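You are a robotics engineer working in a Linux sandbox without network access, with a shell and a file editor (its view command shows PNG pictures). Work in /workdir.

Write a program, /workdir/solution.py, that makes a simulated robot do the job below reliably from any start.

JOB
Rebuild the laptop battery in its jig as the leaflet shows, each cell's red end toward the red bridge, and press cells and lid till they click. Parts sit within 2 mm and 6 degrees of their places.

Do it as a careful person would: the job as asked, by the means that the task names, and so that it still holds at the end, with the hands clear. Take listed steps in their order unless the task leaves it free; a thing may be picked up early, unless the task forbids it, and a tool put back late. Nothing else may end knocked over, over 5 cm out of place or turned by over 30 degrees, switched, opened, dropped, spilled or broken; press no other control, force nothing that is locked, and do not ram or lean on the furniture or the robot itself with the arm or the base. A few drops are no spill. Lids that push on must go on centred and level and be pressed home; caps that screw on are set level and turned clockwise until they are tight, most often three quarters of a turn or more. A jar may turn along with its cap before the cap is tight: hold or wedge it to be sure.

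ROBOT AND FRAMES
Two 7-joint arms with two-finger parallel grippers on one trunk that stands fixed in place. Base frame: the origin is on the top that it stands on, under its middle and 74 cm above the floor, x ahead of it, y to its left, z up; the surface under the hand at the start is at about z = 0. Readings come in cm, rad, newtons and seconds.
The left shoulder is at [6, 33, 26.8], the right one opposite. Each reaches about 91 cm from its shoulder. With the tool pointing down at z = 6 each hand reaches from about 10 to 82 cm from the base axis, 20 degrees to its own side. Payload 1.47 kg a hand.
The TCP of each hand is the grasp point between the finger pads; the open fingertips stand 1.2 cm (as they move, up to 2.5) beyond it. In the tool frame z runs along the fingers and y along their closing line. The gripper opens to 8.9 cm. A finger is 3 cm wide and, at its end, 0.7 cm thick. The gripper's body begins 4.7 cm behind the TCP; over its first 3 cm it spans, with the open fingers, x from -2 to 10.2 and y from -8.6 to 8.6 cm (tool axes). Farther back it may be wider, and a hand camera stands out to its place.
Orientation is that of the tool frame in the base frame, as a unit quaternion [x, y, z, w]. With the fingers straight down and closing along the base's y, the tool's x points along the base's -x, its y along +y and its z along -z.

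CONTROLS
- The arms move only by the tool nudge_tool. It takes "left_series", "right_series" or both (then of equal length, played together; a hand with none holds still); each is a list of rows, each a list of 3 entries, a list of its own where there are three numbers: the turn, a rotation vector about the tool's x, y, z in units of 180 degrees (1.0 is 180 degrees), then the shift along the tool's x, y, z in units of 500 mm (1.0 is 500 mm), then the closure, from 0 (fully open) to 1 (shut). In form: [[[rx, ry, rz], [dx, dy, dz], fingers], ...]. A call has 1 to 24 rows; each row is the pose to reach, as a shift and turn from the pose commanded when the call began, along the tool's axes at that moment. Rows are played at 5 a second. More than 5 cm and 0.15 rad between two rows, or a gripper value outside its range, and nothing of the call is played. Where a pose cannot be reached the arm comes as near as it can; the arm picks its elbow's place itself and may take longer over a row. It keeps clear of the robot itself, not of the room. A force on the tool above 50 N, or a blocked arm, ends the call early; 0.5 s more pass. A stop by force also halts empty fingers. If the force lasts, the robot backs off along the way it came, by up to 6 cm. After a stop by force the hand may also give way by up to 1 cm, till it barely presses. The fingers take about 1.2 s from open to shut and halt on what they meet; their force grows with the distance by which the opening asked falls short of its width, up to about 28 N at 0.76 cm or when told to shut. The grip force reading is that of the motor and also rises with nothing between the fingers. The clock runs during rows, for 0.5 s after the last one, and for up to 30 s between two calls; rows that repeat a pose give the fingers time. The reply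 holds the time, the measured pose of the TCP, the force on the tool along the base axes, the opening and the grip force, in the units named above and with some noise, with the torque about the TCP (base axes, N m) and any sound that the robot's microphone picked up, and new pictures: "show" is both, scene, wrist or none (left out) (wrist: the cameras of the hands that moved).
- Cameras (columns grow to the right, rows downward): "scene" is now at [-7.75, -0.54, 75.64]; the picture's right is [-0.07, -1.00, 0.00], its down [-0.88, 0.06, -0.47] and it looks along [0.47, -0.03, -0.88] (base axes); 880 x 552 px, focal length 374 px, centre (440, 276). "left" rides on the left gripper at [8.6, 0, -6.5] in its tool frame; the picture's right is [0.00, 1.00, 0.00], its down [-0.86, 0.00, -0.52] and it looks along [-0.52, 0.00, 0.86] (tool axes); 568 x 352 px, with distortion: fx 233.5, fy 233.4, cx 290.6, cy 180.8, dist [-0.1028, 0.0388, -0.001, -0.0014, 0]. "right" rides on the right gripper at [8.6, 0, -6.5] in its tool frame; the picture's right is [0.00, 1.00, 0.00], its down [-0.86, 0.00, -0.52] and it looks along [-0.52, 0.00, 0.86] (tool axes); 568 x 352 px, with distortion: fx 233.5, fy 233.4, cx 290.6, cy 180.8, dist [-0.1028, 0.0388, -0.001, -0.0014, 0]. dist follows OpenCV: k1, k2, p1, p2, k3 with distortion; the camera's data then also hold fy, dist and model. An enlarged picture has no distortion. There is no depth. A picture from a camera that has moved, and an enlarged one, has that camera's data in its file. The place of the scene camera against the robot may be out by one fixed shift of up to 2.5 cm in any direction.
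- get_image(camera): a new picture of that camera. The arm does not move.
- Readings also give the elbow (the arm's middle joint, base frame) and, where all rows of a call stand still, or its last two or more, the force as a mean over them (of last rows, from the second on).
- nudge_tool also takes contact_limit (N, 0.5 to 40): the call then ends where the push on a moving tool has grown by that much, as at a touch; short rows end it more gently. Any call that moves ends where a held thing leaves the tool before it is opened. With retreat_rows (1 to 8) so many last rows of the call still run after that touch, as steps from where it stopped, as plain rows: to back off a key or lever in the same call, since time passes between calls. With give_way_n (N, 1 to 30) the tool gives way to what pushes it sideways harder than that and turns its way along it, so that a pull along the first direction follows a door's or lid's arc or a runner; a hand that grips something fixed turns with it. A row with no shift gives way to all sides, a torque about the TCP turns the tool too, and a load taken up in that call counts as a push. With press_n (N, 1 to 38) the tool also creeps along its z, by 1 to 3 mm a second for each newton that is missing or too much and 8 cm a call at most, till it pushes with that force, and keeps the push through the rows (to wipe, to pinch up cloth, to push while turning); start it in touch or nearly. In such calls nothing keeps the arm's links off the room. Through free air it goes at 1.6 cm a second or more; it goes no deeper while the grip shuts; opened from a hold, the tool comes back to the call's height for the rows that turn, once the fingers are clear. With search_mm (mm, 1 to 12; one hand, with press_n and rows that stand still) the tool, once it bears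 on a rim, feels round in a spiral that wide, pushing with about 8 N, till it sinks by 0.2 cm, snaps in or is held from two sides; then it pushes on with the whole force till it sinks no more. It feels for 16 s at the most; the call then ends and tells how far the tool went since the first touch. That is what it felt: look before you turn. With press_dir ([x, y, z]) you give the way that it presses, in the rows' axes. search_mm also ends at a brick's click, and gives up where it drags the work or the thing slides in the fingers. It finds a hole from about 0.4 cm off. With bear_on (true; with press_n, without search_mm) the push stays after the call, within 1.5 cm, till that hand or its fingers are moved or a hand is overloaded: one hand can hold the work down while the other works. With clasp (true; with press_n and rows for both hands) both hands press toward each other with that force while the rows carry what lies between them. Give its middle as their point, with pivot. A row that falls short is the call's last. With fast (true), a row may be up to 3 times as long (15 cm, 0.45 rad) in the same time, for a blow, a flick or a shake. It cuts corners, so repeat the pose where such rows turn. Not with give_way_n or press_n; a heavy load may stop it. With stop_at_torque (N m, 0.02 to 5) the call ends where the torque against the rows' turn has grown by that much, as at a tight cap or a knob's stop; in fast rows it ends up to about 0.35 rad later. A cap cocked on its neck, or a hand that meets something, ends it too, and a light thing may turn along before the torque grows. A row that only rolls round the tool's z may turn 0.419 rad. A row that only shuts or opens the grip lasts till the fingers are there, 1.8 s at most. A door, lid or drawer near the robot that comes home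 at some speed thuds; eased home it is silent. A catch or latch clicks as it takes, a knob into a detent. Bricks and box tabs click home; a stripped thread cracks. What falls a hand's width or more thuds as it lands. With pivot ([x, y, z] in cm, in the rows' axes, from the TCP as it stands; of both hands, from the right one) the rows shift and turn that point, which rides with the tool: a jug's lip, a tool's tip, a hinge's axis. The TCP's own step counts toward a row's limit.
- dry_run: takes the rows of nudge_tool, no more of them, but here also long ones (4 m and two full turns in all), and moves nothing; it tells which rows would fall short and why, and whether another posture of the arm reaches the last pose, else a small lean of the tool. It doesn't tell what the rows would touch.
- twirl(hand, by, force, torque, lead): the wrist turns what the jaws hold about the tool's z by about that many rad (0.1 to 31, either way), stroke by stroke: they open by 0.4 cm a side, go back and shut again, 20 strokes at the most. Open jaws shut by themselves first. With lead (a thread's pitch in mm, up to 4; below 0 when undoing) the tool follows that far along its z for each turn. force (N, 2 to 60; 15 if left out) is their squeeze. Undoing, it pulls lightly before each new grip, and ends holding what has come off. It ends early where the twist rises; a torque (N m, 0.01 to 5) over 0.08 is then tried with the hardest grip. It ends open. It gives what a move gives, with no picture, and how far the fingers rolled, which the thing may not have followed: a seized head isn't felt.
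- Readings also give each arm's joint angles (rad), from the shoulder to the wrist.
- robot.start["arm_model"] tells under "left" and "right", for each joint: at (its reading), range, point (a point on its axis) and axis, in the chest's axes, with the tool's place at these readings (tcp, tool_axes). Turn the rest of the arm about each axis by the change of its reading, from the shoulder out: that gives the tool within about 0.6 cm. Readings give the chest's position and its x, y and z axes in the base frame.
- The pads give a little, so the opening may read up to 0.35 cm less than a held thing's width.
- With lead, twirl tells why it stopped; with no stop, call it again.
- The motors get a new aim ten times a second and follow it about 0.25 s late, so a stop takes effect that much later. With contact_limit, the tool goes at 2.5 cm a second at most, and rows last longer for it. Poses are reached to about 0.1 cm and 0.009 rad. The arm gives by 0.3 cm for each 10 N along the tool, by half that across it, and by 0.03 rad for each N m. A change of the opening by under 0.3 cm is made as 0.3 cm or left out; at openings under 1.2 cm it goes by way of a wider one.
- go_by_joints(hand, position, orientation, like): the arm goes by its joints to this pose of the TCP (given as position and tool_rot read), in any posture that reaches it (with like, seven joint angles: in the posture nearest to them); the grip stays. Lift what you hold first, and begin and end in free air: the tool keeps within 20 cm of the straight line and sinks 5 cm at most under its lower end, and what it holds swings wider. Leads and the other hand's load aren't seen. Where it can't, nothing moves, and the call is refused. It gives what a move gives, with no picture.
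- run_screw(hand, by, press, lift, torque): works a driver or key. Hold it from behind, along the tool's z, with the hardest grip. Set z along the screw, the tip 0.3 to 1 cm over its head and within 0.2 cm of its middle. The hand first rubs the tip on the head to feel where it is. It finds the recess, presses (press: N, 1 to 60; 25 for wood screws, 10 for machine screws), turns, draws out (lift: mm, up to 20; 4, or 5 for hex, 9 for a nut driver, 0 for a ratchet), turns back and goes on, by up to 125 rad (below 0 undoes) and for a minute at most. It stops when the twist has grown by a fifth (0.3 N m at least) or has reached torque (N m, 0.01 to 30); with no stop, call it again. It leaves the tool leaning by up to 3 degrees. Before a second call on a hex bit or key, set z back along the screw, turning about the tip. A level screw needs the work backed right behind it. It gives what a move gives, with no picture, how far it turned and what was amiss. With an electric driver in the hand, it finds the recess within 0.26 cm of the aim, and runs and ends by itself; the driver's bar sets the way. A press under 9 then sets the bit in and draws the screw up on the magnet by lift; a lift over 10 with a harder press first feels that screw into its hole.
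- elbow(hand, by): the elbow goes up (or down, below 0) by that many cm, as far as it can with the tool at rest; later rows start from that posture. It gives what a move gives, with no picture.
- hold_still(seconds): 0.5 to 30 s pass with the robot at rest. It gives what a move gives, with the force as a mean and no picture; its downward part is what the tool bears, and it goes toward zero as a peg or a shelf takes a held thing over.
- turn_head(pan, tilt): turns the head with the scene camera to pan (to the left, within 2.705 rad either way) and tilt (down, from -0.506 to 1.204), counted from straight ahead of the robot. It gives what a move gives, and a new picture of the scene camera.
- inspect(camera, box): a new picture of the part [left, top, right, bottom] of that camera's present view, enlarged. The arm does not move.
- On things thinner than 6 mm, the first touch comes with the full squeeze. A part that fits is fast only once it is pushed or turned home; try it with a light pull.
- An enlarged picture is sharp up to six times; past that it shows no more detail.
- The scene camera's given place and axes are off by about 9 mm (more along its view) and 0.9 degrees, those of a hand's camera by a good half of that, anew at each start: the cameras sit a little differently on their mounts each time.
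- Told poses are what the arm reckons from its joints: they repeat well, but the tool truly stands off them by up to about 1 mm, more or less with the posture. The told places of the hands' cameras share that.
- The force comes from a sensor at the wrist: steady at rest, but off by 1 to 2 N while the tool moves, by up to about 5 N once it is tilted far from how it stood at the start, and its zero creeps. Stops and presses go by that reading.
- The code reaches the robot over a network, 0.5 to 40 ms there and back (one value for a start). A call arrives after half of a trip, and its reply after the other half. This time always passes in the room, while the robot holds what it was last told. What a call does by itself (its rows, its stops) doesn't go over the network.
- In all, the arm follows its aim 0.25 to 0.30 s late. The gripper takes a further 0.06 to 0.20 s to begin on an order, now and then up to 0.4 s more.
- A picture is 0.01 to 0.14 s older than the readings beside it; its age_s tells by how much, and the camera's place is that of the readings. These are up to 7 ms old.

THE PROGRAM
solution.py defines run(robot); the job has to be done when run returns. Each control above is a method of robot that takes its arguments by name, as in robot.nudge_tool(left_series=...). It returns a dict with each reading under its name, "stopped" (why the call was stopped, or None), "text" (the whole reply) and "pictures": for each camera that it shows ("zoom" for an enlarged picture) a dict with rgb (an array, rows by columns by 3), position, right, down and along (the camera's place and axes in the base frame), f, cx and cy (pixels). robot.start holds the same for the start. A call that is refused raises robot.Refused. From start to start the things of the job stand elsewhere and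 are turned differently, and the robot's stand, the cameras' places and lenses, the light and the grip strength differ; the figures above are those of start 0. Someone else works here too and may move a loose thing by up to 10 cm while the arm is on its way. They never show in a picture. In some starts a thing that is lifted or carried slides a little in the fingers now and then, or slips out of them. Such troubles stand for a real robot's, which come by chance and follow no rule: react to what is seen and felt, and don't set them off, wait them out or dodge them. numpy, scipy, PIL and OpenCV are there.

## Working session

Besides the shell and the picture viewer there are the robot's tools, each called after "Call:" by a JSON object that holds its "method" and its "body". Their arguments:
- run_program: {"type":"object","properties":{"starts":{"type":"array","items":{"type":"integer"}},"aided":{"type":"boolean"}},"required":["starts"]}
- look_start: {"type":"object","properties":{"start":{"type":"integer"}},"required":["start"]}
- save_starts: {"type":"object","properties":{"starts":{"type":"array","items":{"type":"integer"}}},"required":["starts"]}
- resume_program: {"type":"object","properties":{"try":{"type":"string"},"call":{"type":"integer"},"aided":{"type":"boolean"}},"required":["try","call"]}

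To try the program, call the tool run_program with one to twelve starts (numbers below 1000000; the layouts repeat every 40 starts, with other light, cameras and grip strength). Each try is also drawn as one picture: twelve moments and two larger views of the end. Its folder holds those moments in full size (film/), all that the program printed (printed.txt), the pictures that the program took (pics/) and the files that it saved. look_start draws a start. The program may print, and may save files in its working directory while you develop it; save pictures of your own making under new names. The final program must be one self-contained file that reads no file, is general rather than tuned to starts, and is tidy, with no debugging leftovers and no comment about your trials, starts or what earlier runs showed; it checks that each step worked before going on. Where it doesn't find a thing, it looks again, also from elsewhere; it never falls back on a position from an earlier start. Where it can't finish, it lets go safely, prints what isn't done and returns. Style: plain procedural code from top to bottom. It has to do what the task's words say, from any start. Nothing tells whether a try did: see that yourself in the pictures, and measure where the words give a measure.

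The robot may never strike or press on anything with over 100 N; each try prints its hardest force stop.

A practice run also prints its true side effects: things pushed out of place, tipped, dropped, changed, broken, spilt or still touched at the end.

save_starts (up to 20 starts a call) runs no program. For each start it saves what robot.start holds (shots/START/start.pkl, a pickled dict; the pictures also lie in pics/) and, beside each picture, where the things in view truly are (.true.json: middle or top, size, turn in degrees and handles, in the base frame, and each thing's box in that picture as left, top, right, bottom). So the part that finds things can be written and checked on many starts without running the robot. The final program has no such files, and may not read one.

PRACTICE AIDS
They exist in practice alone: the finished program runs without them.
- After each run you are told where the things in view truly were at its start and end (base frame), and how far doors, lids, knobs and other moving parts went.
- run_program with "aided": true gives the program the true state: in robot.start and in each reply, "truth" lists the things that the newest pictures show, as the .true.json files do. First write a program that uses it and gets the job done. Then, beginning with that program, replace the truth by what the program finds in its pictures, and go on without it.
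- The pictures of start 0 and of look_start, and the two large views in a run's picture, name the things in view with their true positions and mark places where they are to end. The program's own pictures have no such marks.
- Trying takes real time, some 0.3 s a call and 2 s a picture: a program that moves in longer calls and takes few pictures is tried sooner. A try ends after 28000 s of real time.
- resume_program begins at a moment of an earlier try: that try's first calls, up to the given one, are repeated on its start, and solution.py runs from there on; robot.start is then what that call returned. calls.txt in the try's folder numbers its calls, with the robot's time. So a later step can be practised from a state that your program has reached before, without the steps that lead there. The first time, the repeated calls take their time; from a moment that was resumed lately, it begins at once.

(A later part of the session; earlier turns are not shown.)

Call:
{"method": "run_program", "body": {"starts": [5,9,15,16,20,24,35,22,8,31,14,0], "aided": true}}

```text
start 5: the program ran to its end; ended at 127 s after 98 calls; force stops 0; side effects: none; picture: runs/016_start5/film.png
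truly, at the start (base frame, cm): protection board middle [45.1, -19.4, 1.6], turned 8.0 degrees; blue contact bridge middle [25.9, -20.1, 1.6], turned 0.0 degrees; white contact bridge middle [30.7, -20.1, 1.6], turned 0.0 degrees; white contact bridge middle [35.5, -20.1, 1.6], turned 0.0 degrees; red contact bridge middle [40.3, -20.2, 1.6], turned 0.0 degrees; round cell middle [34.1, 31.4, 1.5], turned 7.0 degrees; round cell middle [38.9, 15.7, 0.9], turned 2.0 degrees; round cell middle [29.6, 24.9, 1.5], turned -87.0 degrees; round cell middle [14.2, 23.5, 0.9], turned -60.0 degrees; round cell middle [48.6, 20.1, 0.9], turned -129.0 degrees; round cell middle [43.7, 31.9, 1.5], turned 98.0 degrees; battery lid middle [37.1, -28.2, 1.5], turned 175.0 degrees; battery shell middle [30.8, -0.2, 2.0], turned -90.0 degrees; pack parts tray middle [36.7, -25.3, 0.8], turned -90.0 degrees; pack jig middle [30.8, -0.2, 1.0], turned -90.0 degrees; battery leaflet middle [63.2, -3.9, 13.3], turned -90.0 degrees
truly, at the end (base frame, cm): protection board middle [45.1, -19.4, 1.6], turned 8.0 degrees; blue contact bridge middle [25.9, -20.1, 1.6], turned 0.0 degrees; white contact bridge middle [30.7, -20.1, 1.6], turned 0.0 degrees; white contact bridge middle [35.5, -20.1, 1.6], turned 0.0 degrees; red contact bridge middle [40.3, -20.2, 1.6], turned 0.0 degrees; round cell middle [34.1, 31.4, 1.5], turned 7.0 degrees; round cell middle [38.9, 15.7, 0.9], turned 2.0 degrees; round cell middle [29.6, 24.9, 1.5], turned -87.0 degrees; round cell middle [14.2, 23.5, 0.9], turned -60.0 degrees; round cell middle [48.6, 20.1, 0.9], turned -129.0 degrees; round cell middle [43.7, 31.9, 1.5], turned 98.0 degrees; battery lid middle [37.1, -28.2, 1.5], turned 175.0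 degrees; pack parts tray middle [36.7, -25.3, 0.8], turned -90.0 degrees; cell tray middle [33.8, 26.8, 1.0], turned -90.0 degrees; battery shell middle [30.8, -0.2, 2.0], turned -90.0 degrees; pack jig middle [30.8, -0.2, 1.0], turned -90.0 degrees
== checkpoint 0 at call 28
blue contact bridge the left arm has no clear way

start 9: the program ran to its end; ended at 154 s after 113 calls; force stops 0; side effects: none; picture: runs/016_start9/film.png
truly, at the start (base frame, cm): protection board middle [39.1, -23.3, 1.6], turned 132.0 degrees; blue contact bridge middle [20.8, -21.1, 1.6], turned 0.0 degrees; white contact bridge middle [25.6, -21.1, 1.6], turned 0.0 degrees; white contact bridge middle [30.4, -21.1, 1.6], turned 0.0 degrees; red contact bridge middle [35.2, -21.2, 1.6], turned 0.0 degrees; round cell middle [36.8, 42.3, 0.9], turned 134.0 degrees; round cell middle [24.0, 35.0, 1.8], turned -87.0 degrees; round cell middle [18.6, 25.2, 1.5], turned 77.0 degrees; round cell middle [28.6, 20.7, 2.5], turned -90.0 degrees; round cell middle [47.7, 35.1, 0.9], turned 125.0 degrees; round cell middle [45.5, 11.9, 0.9], turned -152.0 degrees; battery lid middle [31.6, -30.8, 1.5], turned 0.0 degrees; battery leaflet middle [58.4, -0.2, 13.3], turned -90.0 degrees; battery shell middle [25.8, -0.2, 2.0], turned -90.0 degrees; pack parts tray middle [31.6, -26.3, 0.8], turned -90.0 degrees; pack jig middle [25.8, -0.2, 1.0], turned -90.0 degrees
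truly, at the end (base frame, cm): protection board middle [39.1, -23.3, 1.6], turned 132.0 degrees; blue contact bridge middle [20.8, -21.1, 1.6], turned 0.0 degrees; white contact bridge middle [25.6, -21.1, 1.6], turned 0.0 degrees; white contact bridge middle [30.4, -21.1, 1.6], turned 0.0 degrees; red contact bridge middle [35.2, -21.2, 1.6], turned 0.0 degrees; round cell middle [36.8, 42.3, 0.9], turned 134.0 degrees; round cell middle [24.0, 35.0, 1.8], turned -87.0 degrees; round cell middle [18.6, 25.2, 1.5], turned 77.0 degrees; round cell middle [28.6, 20.7, 2.5], turned -90.0 degrees; round cell middle [47.7, 35.1, 0.9], turned 125.0 degrees; round cell middle [45.5, 11.9, 0.9], turned -152.0 degrees; battery lid middle [31.6, -30.8, 1.5], turned 0.0 degrees; cell tray middle [28.7, 25.2, 1.0], turned -90.0 degrees; battery shell middle [25.8, -0.2, 2.0], turned -90.0 degrees; pack jig middle [25.8, -0.2, 1.0], turned -90.0 degrees
== checkpoint 0 at call 29
round cell the right arm has no clear way

start 15: the program ran to its end; ended at 136 s after 104 calls; force stops 0; side effects: none; picture: runs/016_start15/film.png
truly, at the start (base frame, cm): protection board middle [48.9, -27.7, 1.8], turned -157.0 degrees; blue contact bridge middle [25.0, -27.0, 1.6], turned 0.0 degrees; white contact bridge middle [29.8, -27.0, 1.6], turned 0.0 degrees; white contact bridge middle [34.6, -27.0, 1.6], turned 0.0 degrees; red contact bridge middle [39.4, -27.0, 1.6], turned 0.0 degrees; round cell middle [26.1, 24.8, 2.5], turned -90.0 degrees; round cell middle [23.6, 24.7, 1.5], turned 82.0 degrees; round cell middle [36.1, 30.7, 0.9], turned 0.0 degrees; round cell middle [23.6, 16.4, 1.5], turned -97.0 degrees; round cell middle [44.1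, 26.4, 1.8], turned 25.0 degrees; round cell middle [48.3, 19.7, 1.4], turned -164.0 degrees; battery lid middle [35.8, -36.7, 1.5], turned 0.0 degrees; battery leaflet middle [62.6, -6.5, 13.3], turned -89.0 degrees; cell tray middle [33.5, 20.2, 1.0], turned -90.0 degrees; pack parts tray middle [35.8, -32.2, 0.8], turned -90.0 degrees; battery shell middle [30.8, -5.2, 2.0], turned -90.0 degrees
truly, at the end (base frame, cm): protection board middle [48.9, -27.7, 1.8], turned -157.0 degrees; blue contact bridge middle [25.0, -27.0, 1.6], turned 0.0 degrees; white contact bridge middle [29.8, -27.0, 1.6], turned 0.0 degrees; white contact bridge middle [34.6, -27.0, 1.6], turned 0.0 degrees; red contact bridge middle [39.4, -27.0, 1.6], turned 0.0 degrees; round cell middle [26.1, 24.8, 2.5], turned -90.0 degrees; round cell middle [23.6, 24.7, 1.5], turned 82.0 degrees; round cell middle [36.1, 30.7, 0.9], turned 0.0 degrees; round cell middle [23.6, 16.4, 1.5], turned -97.0 degrees; round cell middle [44.1, 26.4, 1.8], turned 25.0 degrees; round cell middle [48.3, 19.7, 1.4], turned -164.0 degrees; battery lid middle [35.8, -36.7, 1.5], turned 0.0 degrees; cell tray middle [33.5, 20.2, 1.0], turned -90.0 degrees; pack parts tray middle [35.8, -32.2, 0.8], turned -90.0 degrees; battery shell middle [30.8, -5.2, 2.0], turned -90.0 degrees; pack jig middle [30.8, -5.2, 1.0], turned -90.0 degrees
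== checkpoint 0 at call 35
blue contact bridge the left arm has no clear way
round cell the right arm has no clear way
round cell the right arm has no clear way

start 16: the program crashed; ended at 18 s after 14 calls; force stops 0; side effects: none; picture: runs/016_start16/film.png
truly, at the start (base frame, cm): protection board middle [48.2, -35.1, 1.8], turned 96.0 degrees; blue contact bridge middle [25.6, -31.3, 1.6], turned -1.0 degrees; white contact bridge middle [30.4, -31.3, 1.6], turned -1.0 degrees; white contact bridge middle [35.2, -31.4, 1.6], turned -1.0 degrees; red contact bridge middle [40.0, -31.5, 1.6], turned -1.0 degrees; round cell middle [30.6, 22.4, 1.5], turned -123.0 degrees; round cell middle [27.5, 8.4, 1.8], turned -143.0 degrees; round cell middle [43.8, 29.5, 0.9], turned -4.0 degrees; round cell middle [33.8, 12.3, 2.5], turned -90.0 degrees; round cell middle [52.6, 13.4, 0.9], turned 74.0 degrees; round cell middle [41.3, 12.3, 2.5], turned 90.0 degrees; battery lid middle [36.3, -41.1, 1.5], turned -1.0 degrees; battery leaflet middle [62.8, -10.2, 13.3], turned -90.0 degrees; cell tray middle [33.8, 16.8, 1.0], turned -90.0 degrees; pack parts tray middle [36.3, -36.6, 0.8], turned -91.0 degrees; battery shell middle [30.8, -10.2, 2.0], turned -90.0 degrees
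truly, at the end (base frame, cm): protection board middle [48.2, -35.1, 1.8], turned 96.0 degrees; blue contact bridge middle [25.6, -31.3, 1.6], turned -1.0 degrees; white contact bridge middle [30.4, -31.3, 1.6], turned -1.0 degrees; white contact bridge middle [35.2, -31.4, 1.6], turned -1.0 degrees; red contact bridge middle [40.0, -31.5, 1.6], turned -1.0 degrees; round cell middle [30.6, 22.4, 1.5], turned -123.0 degrees; round cell middle [27.5, 8.4, 1.8], turned -143.0 degrees; round cell middle [43.8, 29.5, 0.9], turned -4.0 degrees; round cell middle [33.8, 12.3, 2.5], turned -90.0 degrees; round cell middle [52.6, 13.4, 0.9], turned 74.0 degrees; round cell middle [41.3, 12.3, 2.5], turned 90.0 degrees; battery lid middle [36.3, -41.1, 1.5], turned -1.0 degrees; battery shell middle [30.8, -10.2, 2.0], turned -90.0 degrees; pack jig middle [30.8, -10.2, 1.0], turned -90.0 degrees; cell tray middle [33.8, 16.8, 1.0], turned -90.0 degrees; battery leaflet middle [62.8, -10.2, 13.3], turned -90.0 degrees
Traceback (most recent call last):
  File "solution.py", line 1151, in run
    get_bearings(); checkpoint('0')
    ~~~~~~~~~~~~^^
  File "solution.py", line 655, in get_bearings
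    calibrate(hand)
    ~~~~~~~~~^^^^^^
  File "solution.py", line 631, in calibrate
    travel(hand, aim(hand, put(now.jig, (along, 0, 1.6)), distance, yaw * SIDE[hand]))
    ~~~~~~^^^^^^^^^^^^^^^^^^^^^^^^^^^^^^^^^^^^^^^^^^^^^^^^^^^^^^^^^^^^^^^^^^^^^^^^^^^^
  File "solution.py", line 306, in travel
    raise Trouble(f'the {hand} arm has no clear way')
<run_path>.Trouble: the left arm has no clear way

start 20: the program ran to its end; ended at 146 s after 104 calls; force stops 0; side effects: none; picture: runs/016_start20/film.png
truly, at the start (base frame, cm): protection board middle [45.0, -20.0, 2.3], turned -17.0 degrees; blue contact bridge middle [25.1, -21.5, 1.6], turned 2.0 degrees; white contact bridge middle [29.9, -21.4, 1.6], turned 2.0 degrees; white contact bridge middle [34.7, -21.2, 1.6], turned 2.0 degrees; red contact bridge middle [39.5, -21.0, 1.6], turned 2.0 degrees; round cell middle [21.7, 43.9, 0.9], turned 33.0 degrees; round cell middle [36.9, 41.3, 0.9], turned -33.0 degrees; round cell middle [24.3, 18.9, 1.8], turned 91.0 degrees; round cell middle [31.0, 26.2, 1.5], turned 35.0 degrees; round cell middle [52.1, 21.1, 0.9], turned 34.0 degrees; round cell middle [41.4, 23.6, 2.5], turned 92.0 degrees; battery lid middle [36.3, -30.9, 1.5], turned 2.0 degrees; pack parts tray middle [36.1, -26.4, 0.8], turned -88.0 degrees; battery leaflet middle [62.8, -0.2, 13.3], turned -90.0 degrees; battery shell middle [30.8, -0.2, 2.0], turned -90.0 degrees; pack jig middle [30.8, -0.2, 1.0], turned -90.0 degrees
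truly, at the end (base frame, cm): protection board middle [45.0, -20.0, 2.3], turned -17.0 degrees; blue contact bridge middle [25.1, -21.5, 1.6], turned 2.0 degrees; white contact bridge middle [29.9, -21.4, 1.6], turned 2.0 degrees; white contact bridge middle [34.7, -21.2, 1.6], turned 2.0 degrees; red contact bridge middle [39.5, -21.0, 1.6], turned 2.0 degrees; round cell middle [21.7, 43.9, 0.9], turned 33.0 degrees; round cell middle [36.9, 41.3, 0.9], turned -33.0 degrees; round cell middle [24.3, 18.9, 1.8], turned 91.0 degrees; round cell middle [31.0, 26.2, 1.5], turned 35.0 degrees; round cell middle [52.1, 21.1, 0.9], turned 34.0 degrees; round cell middle [41.4, 23.6, 2.5], turned 92.0 degrees; battery lid middle [36.3, -30.9, 1.5], turned 2.0 degrees; cell tray middle [33.7, 27.8, 1.0], turned -88.0 degrees; battery shell middle [30.8, -0.2, 2.0], turned -90.0 degrees; pack jig middle [30.8, -0.2, 1.0], turned -90.0 degrees; battery leaflet middle [62.8, -0.2, 13.3], turned -90.0 degrees
== checkpoint 0 at call 29
blue contact bridge the left arm has no clear way
round cell the left arm has no clear way

start 24: the program crashed; ended at 17 s after 14 calls; force stops 0; side effects: none; picture: runs/016_start24/film.png
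truly, at the start (base frame, cm): protection board middle [43.2, -35.0, 1.8], turned 130.0 degrees; blue contact bridge middle [20.0, -32.0, 1.6], turned 0.0 degrees; white contact bridge middle [24.8, -32.0, 1.6], turned 0.0 degrees; white contact bridge middle [29.6, -32.0, 1.6], turned 0.0 degrees; red contact bridge middle [34.4, -32.0, 1.6], turned 0.0 degrees; round cell middle [31.0, 25.0, 1.5], turned -7.0 degrees; round cell middle [16.0, 23.5, 0.9], turned 84.0 degrees; round cell middle [18.1, 9.9, 1.8], turned -84.0 degrees; round cell middle [25.8, 9.5, 1.8], turned 77.0 degrees; round cell middle [40.0, 19.1, 1.8], turned -7.0 degrees; round cell middle [37.6, 8.0, 1.8], turned -97.0 degrees; battery lid middle [30.8, -41.7, 1.5], turned 0.0 degrees; battery leaflet middle [58.4, -9.9, 13.3], turned -90.0 degrees; pack parts tray middle [30.8, -37.2, 0.8], turned -90.0 degrees; cell tray middle [29.0, 16.7, 1.0], turned -96.0 degrees; battery shell middle [25.8, -10.2, 2.0], turned -90.0 degrees
truly, at the end (base frame, cm): protection board middle [43.2, -35.0, 1.8], turned 130.0 degrees; blue contact bridge middle [20.0, -32.0, 1.6], turned 0.0 degrees; white contact bridge middle [24.8, -32.0, 1.6], turned 0.0 degrees; white contact bridge middle [29.6, -32.0, 1.6], turned 0.0 degrees; red contact bridge middle [34.4, -32.0, 1.6], turned 0.0 degrees; round cell middle [31.0, 25.0, 1.5], turned -7.0 degrees; round cell middle [16.0, 23.5, 0.9], turned 84.0 degrees; round cell middle [18.1, 9.9, 1.8], turned -84.0 degrees; round cell middle [25.8, 9.5, 1.8], turned 77.0 degrees; round cell middle [40.0, 19.1, 1.8], turned -7.0 degrees; round cell middle [37.6, 8.0, 1.8], turned -97.0 degrees; battery lid middle [30.8, -41.7, 1.5], turned 0.0 degrees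; battery shell middle [25.8, -10.2, 2.0], turned -90.0 degrees; pack jig middle [25.8, -10.2, 1.0], turned -90.0 degrees; cell tray middle [29.0, 16.7, 1.0], turned -96.0 degrees; pack parts tray middle [30.8, -37.2, 0.8], turned -90.0 degrees
Traceback (most recent call last):
  File "solution.py", line 1151, in run
    get_bearings(); checkpoint('0')
    ~~~~~~~~~~~~^^
  File "solution.py", line 655, in get_bearings
    calibrate(hand)
    ~~~~~~~~~^^^^^^
  File "solution.py", line 631, in calibrate
    travel(hand, aim(hand, put(now.jig, (along, 0, 1.6)), distance, yaw * SIDE[hand]))
    ~~~~~~^^^^^^^^^^^^^^^^^^^^^^^^^^^^^^^^^^^^^^^^^^^^^^^^^^^^^^^^^^^^^^^^^^^^^^^^^^^^
  File "solution.py", line 306, in travel
    raise Trouble(f'the {hand} arm has no clear way')
<run_path>.Trouble: the left arm has no clear way

start 35: the program ran to its end; ended at 141 s after 109 calls; force stops 0; side effects: none; picture: runs/016_start35/film.png
truly, at the start (base frame, cm): protection board middle [48.6, -19.3, 2.2], turned 44.0 degrees; blue contact bridge middle [24.9, -20.3, 1.6], turned -3.0 degrees; white contact bridge middle [29.7, -20.5, 1.6], turned -3.0 degrees; white contact bridge middle [34.5, -20.8, 1.6], turned -3.0 degrees; red contact bridge middle [39.3, -21.0, 1.6], turned -3.0 degrees; round cell middle [29.2, 29.5, 1.5], turned 58.0 degrees; round cell middle [17.4, 14.5, 0.9], turned 150.0 degrees; round cell middle [19.8, 31.3, 1.5], turned -14.0 degrees; round cell middle [36.9, 36.3, 1.8], turned -97.0 degrees; round cell middle [44.6, 32.5, 1.7], turned -64.0 degrees; round cell middle [39.3, 24.4, 1.5], turned -84.0 degrees; battery lid middle [35.2, -30.5, 1.5], turned -3.0 degrees; pack parts tray middle [35.4, -26.0, 0.8],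 turned -93.0 degrees; battery shell middle [30.8, -0.2, 2.0], turned -90.0 degrees; pack jig middle [30.8, -0.2, 1.0], turned -90.0 degrees; battery leaflet middle [63.3, 6.0, 13.3], turned -91.0 degrees
truly, at the end (base frame, cm): protection board middle [48.6, -19.3, 2.2], turned 44.0 degrees; blue contact bridge middle [24.9, -20.3, 1.6], turned -3.0 degrees; white contact bridge middle [29.7, -20.5, 1.6], turned -3.0 degrees; white contact bridge middle [34.5, -20.8, 1.6], turned -3.0 degrees; red contact bridge middle [39.3, -21.0, 1.6], turned -3.0 degrees; round cell middle [29.2, 29.5, 1.5], turned 58.0 degrees; round cell middle [17.4, 14.5, 0.9], turned 150.0 degrees; round cell middle [19.8, 31.3, 1.5], turned -14.0 degrees; round cell middle [36.9, 36.3, 1.8], turned -97.0 degrees; round cell middle [44.6, 32.5, 1.7], turned -64.0 degrees; round cell middle [39.3, 24.4, 1.5], turned -84.0 degrees; battery lid middle [35.2, -30.5, 1.5], turned -3.0 degrees; cell tray middle [34.4, 28.0, 1.0], turned -85.0 degrees; battery shell middle [30.8, -0.2, 2.0], turned -90.0 degrees; pack jig middle [30.8, -0.2, 1.0], turned -90.0 degrees; battery leaflet middle [63.3, 6.0, 13.3], turned -91.0 degrees
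== checkpoint 0 at call 28
#86 go_by_joints REFUSED it found no way there; nothing moved [ 0.017 -0.422  0.068  2.82   0.045  0.742  0.099] [ 0.765  0.429  0.424  1.969  0.171  0.306 -0.61 ]
round cell the right arm has no clear way
round cell the right arm has no clear way

start 22: the program crashed; ended at 21 s after 14 calls; force stops 0; side effects: none; picture: runs/016_start22/film.png
truly, at the start (base frame, cm): protection board middle [42.3, -31.0, 2.6], turned -2.0 degrees; blue contact bridge middle [21.0, -30.9, 1.6], turned -2.0 degrees; white contact bridge middle [25.8, -31.0, 1.6], turned -2.0 degrees; white contact bridge middle [30.6, -31.2, 1.6], turned -2.0 degrees; red contact bridge middle [35.4, -31.3, 1.6], turned -2.0 degrees; round cell middle [15.6, 27.1, 0.9], turned 40.0 degrees; round cell middle [22.1, 27.0, 1.7], turned 71.0 degrees; round cell middle [33.9, 24.3, 1.7], turned -146.0 degrees; round cell middle [25.8, 7.5, 1.9], turned -72.0 degrees; round cell middle [31.7, 11.0, 1.5], turned -118.0 degrees; round cell middle [44.5, 22.6, 0.9], turned -90.0 degrees; battery lid middle [31.5, -40.9, 1.5], turned -2.0 degrees; battery leaflet middle [57.8, -10.2, 13.3], turned -90.0 degrees; pack parts tray middle [31.7, -36.4, 0.8], turned -92.0 degrees; cell tray middle [28.8, 16.8, 1.0], turned -90.0 degrees; battery shell middle [25.8, -10.2, 2.0], turned -90.0 degrees
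truly, at the end (base frame, cm): protection board middle [42.3, -31.0, 2.6], turned -2.0 degrees; blue contact bridge middle [21.0, -30.9, 1.6], turned -2.0 degrees; white contact bridge middle [25.8, -31.0, 1.6], turned -2.0 degrees; white contact bridge middle [30.6, -31.2, 1.6], turned -2.0 degrees; red contact bridge middle [35.4, -31.3, 1.6], turned -2.0 degrees; round cell middle [15.6, 27.1, 0.9], turned 40.0 degrees; round cell middle [22.1, 27.0, 1.7], turned 71.0 degrees; round cell middle [33.9, 24.3, 1.7], turned -146.0 degrees; round cell middle [25.8, 7.5, 1.9], turned -72.0 degrees; round cell middle [31.7, 11.0, 1.5], turned -118.0 degrees; round cell middle [44.5, 22.6, 0.9], turned -90.0 degrees; battery lid middle [31.5, -40.9, 1.5], turned -2.0 degrees; battery shell middle [25.8, -10.2, 2.0], turned -90.0 degrees; pack jig middle [25.8, -10.2, 1.0], turned -90.0 degrees; cell tray middle [28.8, 16.8, 1.0], turned -90.0 degrees; battery leaflet middle [57.8, -10.2, 13.3], turned -90.0 degrees
Traceback (most recent call last):
  File "solution.py", line 1151, in run
    get_bearings(); checkpoint('0')
    ~~~~~~~~~~~~^^
  File "solution.py", line 655, in get_bearings
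    calibrate(hand)
    ~~~~~~~~~^^^^^^
  File "solution.py", line 631, in calibrate
    travel(hand, aim(hand, put(now.jig, (along, 0, 1.6)), distance, yaw * SIDE[hand]))
    ~~~~~~^^^^^^^^^^^^^^^^^^^^^^^^^^^^^^^^^^^^^^^^^^^^^^^^^^^^^^^^^^^^^^^^^^^^^^^^^^^^
  File "solution.py", line 306, in travel
    raise Trouble(f'the {hand} arm has no clear way')
<run_path>.Trouble: the left arm has no clear way

start 8: the program ran to its end; ended at 142 s after 107 calls; force stops 0; side effects: none; picture: runs/016_start8/film.png
truly, at the start (base frame, cm): protection board middle [44.6, -23.9, 2.2], turned 167.0 degrees; blue contact bridge middle [25.0, -27.0, 1.6], turned 0.0 degrees; white contact bridge middle [29.8, -27.0, 1.6], turned 0.0 degrees; white contact bridge middle [34.6, -27.0, 1.6], turned 0.0 degrees; red contact bridge middle [39.4, -27.0, 1.6], turned 0.0 degrees; round cell middle [31.7, 15.7, 1.5], turned -133.0 degrees; round cell middle [26.3, 17.3, 2.5], turned 90.0 degrees; round cell middle [31.8, 25.9, 1.5], turned 4.0 degrees; round cell middle [14.1, 19.9, 0.9], turned 90.0 degrees; round cell middle [48.8, 27.7, 0.9], turned -113.0 degrees; round cell middle [52.6, 24.1, 0.9], turned 139.0 degrees; battery lid middle [35.8, -36.7, 1.5], turned 0.0 degrees; cell tray middle [33.8, 21.8, 1.0], turned -90.0 degrees; battery leaflet middle [62.8, -3.6, 13.3], turned -91.0 degrees; pack parts tray middle [35.8, -32.2, 0.8], turned -90.0 degrees; battery shell middle [30.8, -5.2, 2.0], turned -90.0 degrees
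truly, at the end (base frame, cm): protection board middle [44.6, -23.9, 2.2], turned 167.0 degrees; blue contact bridge middle [25.0, -27.0, 1.6], turned 0.0 degrees; white contact bridge middle [29.8, -27.0, 1.6], turned 0.0 degrees; white contact bridge middle [34.6, -27.0, 1.6], turned 0.0 degrees; red contact bridge middle [39.4, -27.0, 1.6], turned 0.0 degrees; round cell middle [31.7, 15.7, 1.5], turned -133.0 degrees; round cell middle [26.3, 17.3, 2.5], turned 90.0 degrees; round cell middle [31.8, 25.9, 1.5], turned 4.0 degrees; round cell middle [14.1, 19.9, 0.9], turned 90.0 degrees; round cell middle [48.8, 27.7, 0.9], turned -113.0 degrees; round cell middle [52.6, 24.1, 0.9], turned 139.0 degrees; battery lid middle [35.8, -36.7, 1.5], turned 0.0 degrees; cell tray middle [33.8, 21.8, 1.0], turned -90.0 degrees; pack parts tray middle [35.8, -32.2, 0.8], turned -90.0 degrees; battery shell middle [30.8, -5.2, 2.0], turned -90.0 degrees; pack jig middle [30.8, -5.2, 1.0], turned -90.0 degrees
== checkpoint 0 at call 35
blue contact bridge the left arm has no clear way

start 31: the program ran to its end; ended at 125 s after 100 calls; force stops 0; side effects: none; picture: runs/016_start31/film.png
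truly, at the start (base frame, cm): protection board middle [46.5, -27.3, 2.6], turned -5.0 degrees; blue contact bridge middle [25.3, -25.9, 1.6], turned -5.0 degrees; white contact bridge middle [30.1, -26.3, 1.6], turned -5.0 degrees; white contact bridge middle [34.8, -26.8, 1.6], turned -5.0 degrees; red contact bridge middle [39.6, -27.2, 1.6], turned -5.0 degrees; round cell middle [21.4, 27.1, 1.9], turned 32.0 degrees; round cell middle [28.9, 29.3, 1.8], turned -90.0 degrees; round cell middle [18.7, 13.2, 0.9], turned 119.0 degrees; round cell middle [54.2, 28.8, 0.9], turned -103.0 degrees; round cell middle [35.1, 16.3, 1.5], turned -23.0 degrees; round cell middle [36.7, 26.5, 1.5], turned 80.0 degrees; battery lid middle [35.1, -36.5, 1.5], turned -5.0 degrees; pack parts tray middle [35.5, -32.1, 0.8], turned -95.0 degrees; battery shell middle [30.8, -5.2, 2.0], turned -90.0 degrees; pack jig middle [30.8, -5.2, 1.0], turned -90.0 degrees; cell tray middle [33.7, 21.1, 1.0], turned -86.0 degrees
truly, at the end (base frame, cm): protection board middle [46.5, -27.3, 2.6], turned -5.0 degrees; blue contact bridge middle [25.3, -25.9, 1.6], turned -5.0 degrees; white contact bridge middle [30.1, -26.3, 1.6], turned -5.0 degrees; white contact bridge middle [34.8, -26.8, 1.6], turned -5.0 degrees; red contact bridge middle [39.6, -27.2, 1.6], turned -5.0 degrees; round cell middle [21.4, 27.1, 1.9], turned 32.0 degrees; round cell middle [28.9, 29.3, 1.8], turned -90.0 degrees; round cell middle [18.7, 13.2, 0.9], turned 119.0 degrees; round cell middle [54.2, 28.8, 0.9], turned -103.0 degrees; round cell middle [35.1, 16.3, 1.5], turned -23.0 degrees; round cell middle [36.7, 26.5, 1.5], turned 80.0 degrees; battery lid middle [35.1, -36.5, 1.5], turned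 -5.0 degrees; cell tray middle [33.7, 21.1, 1.0], turned -86.0 degrees; battery shell middle [30.8, -5.2, 2.0], turned -90.0 degrees; pack jig middle [30.8, -5.2, 1.0], turned -90.0 degrees; battery leaflet middle [61.6, 4.6, 13.3], turned -89.0 degrees
== checkpoint 0 at call 32
blue contact bridge the left arm has no clear way
round cell the right arm has no clear way
round cell the right arm has no clear way

start 14: the program ran to its end; ended at 138 s after 106 calls; force stops 0; side effects: none; picture: runs/016_start14/film.png
truly, at the start (base frame, cm): protection board middle [47.0, -25.5, 2.6], turned -1.0 degrees; blue contact bridge middle [25.7, -25.6, 1.6], turned -1.0 degrees; white contact bridge middle [30.5, -25.7, 1.6], turned -1.0 degrees; white contact bridge middle [35.3, -25.8, 1.6], turned -1.0 degrees; red contact bridge middle [40.1, -26.0, 1.6], turned -1.0 degrees; round cell middle [26.0, 24.8, 2.5], turned -89.0 degrees; round cell middle [23.5, 12.4, 1.8], turned 69.0 degrees; round cell middle [29.5, 15.5, 1.5], turned 97.0 degrees; round cell middle [17.5, 33.7, 0.9], turned 53.0 degrees; round cell middle [41.5, 19.3, 2.7], turned -112.0 degrees; round cell middle [47.2, 13.4, 1.6], turned 176.0 degrees; battery lid middle [36.2, -35.6, 1.5], turned -1.0 degrees; battery shell middle [30.8, -5.2, 2.0], turned -90.0 degrees; pack parts tray middle [36.3, -31.1, 0.8], turned -91.0 degrees; pack jig middle [30.8, -5.2, 1.0], turned -90.0 degrees; cell tray middle [33.6, 20.4, 1.0], turned -89.0 degrees
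truly, at the end (base frame, cm): protection board middle [47.0, -25.5, 2.6], turned -1.0 degrees; blue contact bridge middle [25.7, -25.6, 1.6], turned -1.0 degrees; white contact bridge middle [30.5, -25.7, 1.6], turned -1.0 degrees; white contact bridge middle [35.3, -25.8, 1.6], turned -1.0 degrees; red contact bridge middle [40.1, -26.0, 1.6], turned -1.0 degrees; round cell middle [26.0, 24.8, 2.5], turned -89.0 degrees; round cell middle [23.5, 12.4, 1.8], turned 69.0 degrees; round cell middle [29.5, 15.5, 1.5], turned 97.0 degrees; round cell middle [17.5, 33.7, 0.9], turned 53.0 degrees; round cell middle [41.5, 19.3, 2.7], turned -112.0 degrees; round cell middle [47.2, 13.4, 1.6], turned 176.0 degrees; battery lid middle [36.2, -35.6, 1.5], turned -1.0 degrees; cell tray middle [33.6, 20.4, 1.0], turned -89.0 degrees; battery shell middle [30.8, -5.2, 2.0], turned -90.0 degrees; pack jig middle [30.8, -5.2, 1.0], turned -90.0 degrees; pack parts tray middle [36.3, -31.1, 0.8], turned -91.0 degrees
== checkpoint 0 at call 28
blue contact bridge the left arm has no clear way
round cell the right arm has no clear way

start 0: the program crashed; ended at 10 s after 8 calls; force stops 0; side effects: none; picture: runs/016_start0/film.png
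truly, at the start (base frame, cm): protection board middle [46.2, -32.1, 2.6], turned -2.0 degrees; blue contact bridge middle [24.9, -31.8, 1.6], turned -2.0 degrees; white contact bridge middle [29.7, -32.0, 1.6], turned -2.0 degrees; white contact bridge middle [34.5, -32.2, 1.6], turned -2.0 degrees; red contact bridge middle [39.3, -32.5, 1.6], turned -2.0 degrees; round cell middle [39.5, 31.3, 0.9], turned -139.0 degrees; round cell middle [20.2, 20.8, 1.6], turned -173.0 degrees; round cell middle [33.8, 21.3, 2.5], turned 90.0 degrees; round cell middle [33.8, 12.3, 2.5], turned -90.0 degrees; round cell middle [48.7, 9.3, 0.9], turned -66.0 degrees; round cell middle [43.7, 18.3, 1.5], turned 103.0 degrees; battery lid middle [35.3, -42.0, 1.5], turned -2.0 degrees; pack parts tray middle [35.5, -37.5, 0.8], turned -92.0 degrees; battery shell middle [30.8, -10.2, 2.0], turned -90.0 degrees; pack jig middle [30.8, -10.2, 1.0], turned -90.0 degrees; cell tray middle [33.8, 16.8, 1.0], turned -90.0 degrees
truly, at the end (base frame, cm): protection board middle [46.2, -32.1, 2.6], turned -2.0 degrees; blue contact bridge middle [24.9, -31.8, 1.6], turned -2.0 degrees; white contact bridge middle [29.7, -32.0, 1.6], turned -2.0 degrees; white contact bridge middle [34.5, -32.2, 1.6], turned -2.0 degrees; red contact bridge middle [39.3, -32.5, 1.6], turned -2.0 degrees; round cell middle [39.5, 31.3, 0.9], turned -139.0 degrees; round cell middle [20.2, 20.8, 1.6], turned -173.0 degrees; round cell middle [33.8, 21.3, 2.5], turned 90.0 degrees; round cell middle [33.8, 12.3, 2.5], turned -90.0 degrees; round cell middle [48.7, 9.3, 0.9], turned -66.0 degrees; round cell middle [43.7, 18.3, 1.5], turned 103.0 degrees; battery lid middle [35.3, -42.0, 1.5], turned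 -2.0 degrees; pack parts tray middle [35.5, -37.5, 0.8], turned -92.0 degrees; cell tray middle [33.8, 16.8, 1.0], turned -90.0 degrees; battery shell middle [30.8, -10.2, 2.0], turned -90.0 degrees; pack jig middle [30.8, -10.2, 1.0], turned -90.0 degrees
Traceback (most recent call last):
  File "solution.py", line 1151, in run
    get_bearings(); checkpoint('0')
    ~~~~~~~~~~~~^^
  File "solution.py", line 655, in get_bearings
    calibrate(hand)
    ~~~~~~~~~^^^^^^
  File "solution.py", line 631, in calibrate
    travel(hand, aim(hand, put(now.jig, (along, 0, 1.6)), distance, yaw * SIDE[hand]))
    ~~~~~~^^^^^^^^^^^^^^^^^^^^^^^^^^^^^^^^^^^^^^^^^^^^^^^^^^^^^^^^^^^^^^^^^^^^^^^^^^^^
  File "solution.py", line 306, in travel
    raise Trouble(f'the {hand} arm has no clear way')
<run_path>.Trouble: the left arm has no clear way
```

```bash
cd /workdir && wc -l src/*.py dev/*.py && cat src/a_geo.py src/b_parts.py
```

```text
    70 src/a_geo.py
    75 src/b_parts.py
   206 src/c_arm.py
   118 src/d_see.py
    91 src/e_look.py
   192 src/f_bench.py
   212 src/g_take.py
   149 src/h_seat.py
    55 dev/ba.py
   132 dev/base.py
    18 dev/carve.py
    34 dev/debug.py
    35 dev/kin.py
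     9 dev/lg.py
    20 dev/m2.py
    11 dev/m3.py
    64 dev/meas.py
    12 dev/mont.py
    29 dev/off.py
     8 dev/sub.py
    17 dev/t1.py
    12 dev/t10.py
    12 dev/t11.py
    14 dev/t12.py
    24 dev/t13.py
    22 dev/t2.py
    18 dev/t3.py
    38 dev/t4.py
    20 dev/t5.py
    54 dev/t6.py
    16 dev/t7.py
     9 dev/t8.py
    12 dev/t9.py
    87 dev/trace.py
    11 dev/v.py
    63 dev/x1.py
    20 dev/x2.py
    23 dev/x3.py
    32 dev/x4.py
    21 dev/x5.py
    46 dev/xlib.py
    11 dev/zm.py
  2122 total
"""Rebuilds the laptop battery in its jig: board, four bridges, six cells, lid.

Lengths are in cm and poses are 4 x 4 matrices in the robot's base frame.
The jig's x runs along the shell toward the red end and its y toward the far row.
"""
from itertools import islice, permutations, product
from types import SimpleNamespace as Record

import cv2
import numpy as np
from numpy.linalg import inv, norm
from scipy.spatial.transform import Rotation

now = Record()  # what is known of the robot and the bench at present


class Trouble(Exception):
    """A step did not work."""


# ---------------------------------------------------------------- geometry

def frame(place=(0, 0, 0), axes=np.eye(3)):
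    pose = np.eye(4)
    pose[:3, :3], pose[:3, 3] = axes, place
    return pose


def shift(x, y, z):
    return frame((x, y, z))


def turn(axis, degrees):
    return frame(axes=Rotation.from_euler(axis, degrees, degrees=True).as_matrix())


def twist(step):
    """The pose for six numbers: a shift and a rotation vector."""
    return frame(step[:3], Rotation.from_rotvec(step[3:]).as_matrix())


def between(start, end):
    """The six numbers that lead from one pose to another, in the axes of the first."""
    step = inv(start) @ end
    return np.r_[step[:3, 3], Rotation.from_matrix(step[:3, :3]).as_rotvec()]


def put(pose, points):
    return np.asarray(points, float) @ pose[:3, :3].T + pose[:3, 3]


def unit(vectors):
    return vectors / np.maximum(norm(vectors, axis=-1, keepdims=True), 1e-9)


def heading(vector):
    return np.degrees(np.arctan2(vector[1], vector[0]))


def box(xs, ys, zs):
    return np.array(list(product(xs, ys, zs)), float)


def rod(radius, xs):
    around = np.linspace(0, 2 * np.pi, 32, endpoint=False)
    return np.array([(x, radius * np.cos(a), radius * np.sin(a)) for x in xs for a in around])


DOWN = turn('y', 180)

# ---------------------------------------------------------------- the things
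# A shape is a list of convex pieces (colour, corners) about the thing's middle, turned as it sits in the jig.
# Its last piece is the one to look for first.

ROWS = (1.75, -1.75)
MARKS = ([('pink', box((x - a, x + a), (y - b, y + b), [1.6]))
          for x in (7.7, .7, -6.3) for y in ROWS for a, b in ((.46, .11), (.11, .46))]
         + [('white', box((x - .46, x + .46), (y - .11, y + .11), [1.6])) for x in (3.5, -3.5, -10.5) for y in ROWS])
CLAMPS = ([('orange', box((x - 1.18, x + 1.18), (y - .4, y + .4), (1.4, 1.8))) for x in (-10, 10) for y in (-3.44, 3.44)]
          + [('orange', box((x - .5, x + .5), (-1.49, 1.49), (1.4, 1.8))) for x in (-13.04, 13.04)])
WALLS = ([box((-12.3, 12.3), (y, 1.04 * y), (1.6, 2.6)) for y in (-2.7, 2.7)]
         + [box((x, 1.01 * x), (-2.8, 2.8), (1.6, 2.6)) for x in (-12.2, 12.2)]
         + [box((-12.5, 12.5), (y, 1.07 * y), (1.4, 2)) for y in (-2.8, 2.8)]
         + [box((x, 1.016 * x), (-3, 3), (1.4, 2)) for x in (-12.3, 12.3)]
         + [box((-12.2, 8.9), (y, 1.6 * y), (1.6, 2.45)) for y in (-.5, .5)])
JIG = Record(shape=MARKS + CLAMPS)


def faces(closing, middle, width, span, heights, lowest=None):
    """Two faces to grip, across the thing's x or y, with points spread over them.

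    The fingertips stay above lowest, so that they clear the shell. Faces without it are
    only for fetching the thing out of a tight place; it is then taken anew.
    """
    axes = shift(*middle) @ turn('z', 90 if closing == 'x' else 0)
    points = put(axes, box(np.arange(-span, span + .01, .1), [0], np.arange(heights[0], heights[1] + .01, .1)))
    return Record(axes=axes, width=width, points=points, lowest=lowest, final=lowest is not None)


def bridge(name, colour):
    top = box((-.09, .09), (-2.65, 2.65), [.9])
    return Record(
        name=name, shape=[(colour, np.r_[box((-.2, .2), (-2.65, 2.65), (low, .43)), top]) for low in (.38, -.9)],
        grips=[faces('x', (0, 0, 0), .4, 2.6, (-.9, .4), -.15), faces('y', (0, 0, 0), 5.3, .2, (-.9, .9))],
        rests=[0, 90], twins=[turn('z', 0), turn('z', 180)], slack=(1, 1, 1, .2, .2, .3),
        holder=box((-.5, .5), (-2.9, 2.9), (-1, -.2)),
        hover=1.5, drop=.45, clicks=False, presses=[(0, 0, .9)])


# rests: the ways it may lie, as turns about its y; twins: turns that leave it the same; slack: how far
# a first guess of its pose may be out; hover: the height over its seat at which it is sighted;
# drop: the height from which it finds its seat by itself; presses: where it is pushed home.
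BOARD = Record(
    name='board',
    shape=[('green', np.r_[box((-1.06, 1.06), (-2.3, 2.3), (-.925, -.765)), box((-.9, .9), (-2.46, 2.46), (-.925, -.765))]),
           ('yellow', box((-.15, .75), (-1.3, 1.3), (-.765, .925)))],
    grips=[faces('x', (.3, 0, 0), .9, 1.3, (-.7, .9), .1), faces('y', (.3, 0, 0), 2.6, .4, (-.7, .9), .1),
           faces('y', (0, 0, -.85), 4.9, .9, (0, 0))],
    rests=range(0, 360, 45), twins=[np.eye(4)], slack=(1, 1, 1, .5, .5, .5),
    hover=1.4, drop=.4, clicks=False, presses=[(.3, 0, .925)])
RED, BLUE, WHITE = bridge('red bridge', 'red'), bridge('blue bridge', 'blue'), bridge('white bridge', 'cream')
CELL = Record(
    name='cell', shape=[('green', rod(.9, (-3.24, 2.26))), ('red', rod(.9, (2.26, 3.08)))],
    grips=[faces('y', (0, 0, 0), 1.8, 3.2, (0, 0), -.6), faces('x', (0, 0, 0), 6.5, .6, (-.5, .5))]
    + [faces('y', (x, 0, 0), 1.8, .8, (0, 0)) for x in (-2.35, 2.35)],
    rests=[0], twins=[turn('x', angle) for angle in range(0, 360, 15)], slack=(1, 1, 1, .001, .3, .3),
    hover=2.2, drop=1.1, clicks=True, presses=[(0, 0, .9)])
LID = Record(
    name='lid', shape=[('grey', box((-12.5, 12.5), (-3, 3), (-.85, .85))), ('white', box((-8, 4), (-2.1, 2.1), [.85]))],
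    grips=[faces('y', (0, 0, 0), 6, 4, (-.8, .8), -.4)],
    rests=[0], twins=[np.eye(4)], slack=(1, 1, 1, .1, .1, .2),
    hover=2.2, drop=.45, clicks=True, presses=[(0, 0, .85), (8.5, 0, .85), (-9.5, 0, .85)])

# The leaflet's order, and each seat in the jig's frame.
STEPS = ([(BOARD, shift(10.9, 0, 2.55)), (RED, shift(9.1, 0, 2.55)), (BLUE, shift(-11.9, 0, 2.55))]
         + [(WHITE, shift(x, 0, 2.55)) for x in (2.1, -4.9)]
         + [(CELL, shift(x, y, 2.55)) for y in ROWS for x in (5.6, -1.4, -8.4)]
         + [(LID, shift(0, 0, 2.85))])


def bounds(part, margin=0):
    corners = np.vstack([corners for _, corners in part.shape])
    return box(*zip(corners.min(0) - margin, corners.max(0) + margin))
```

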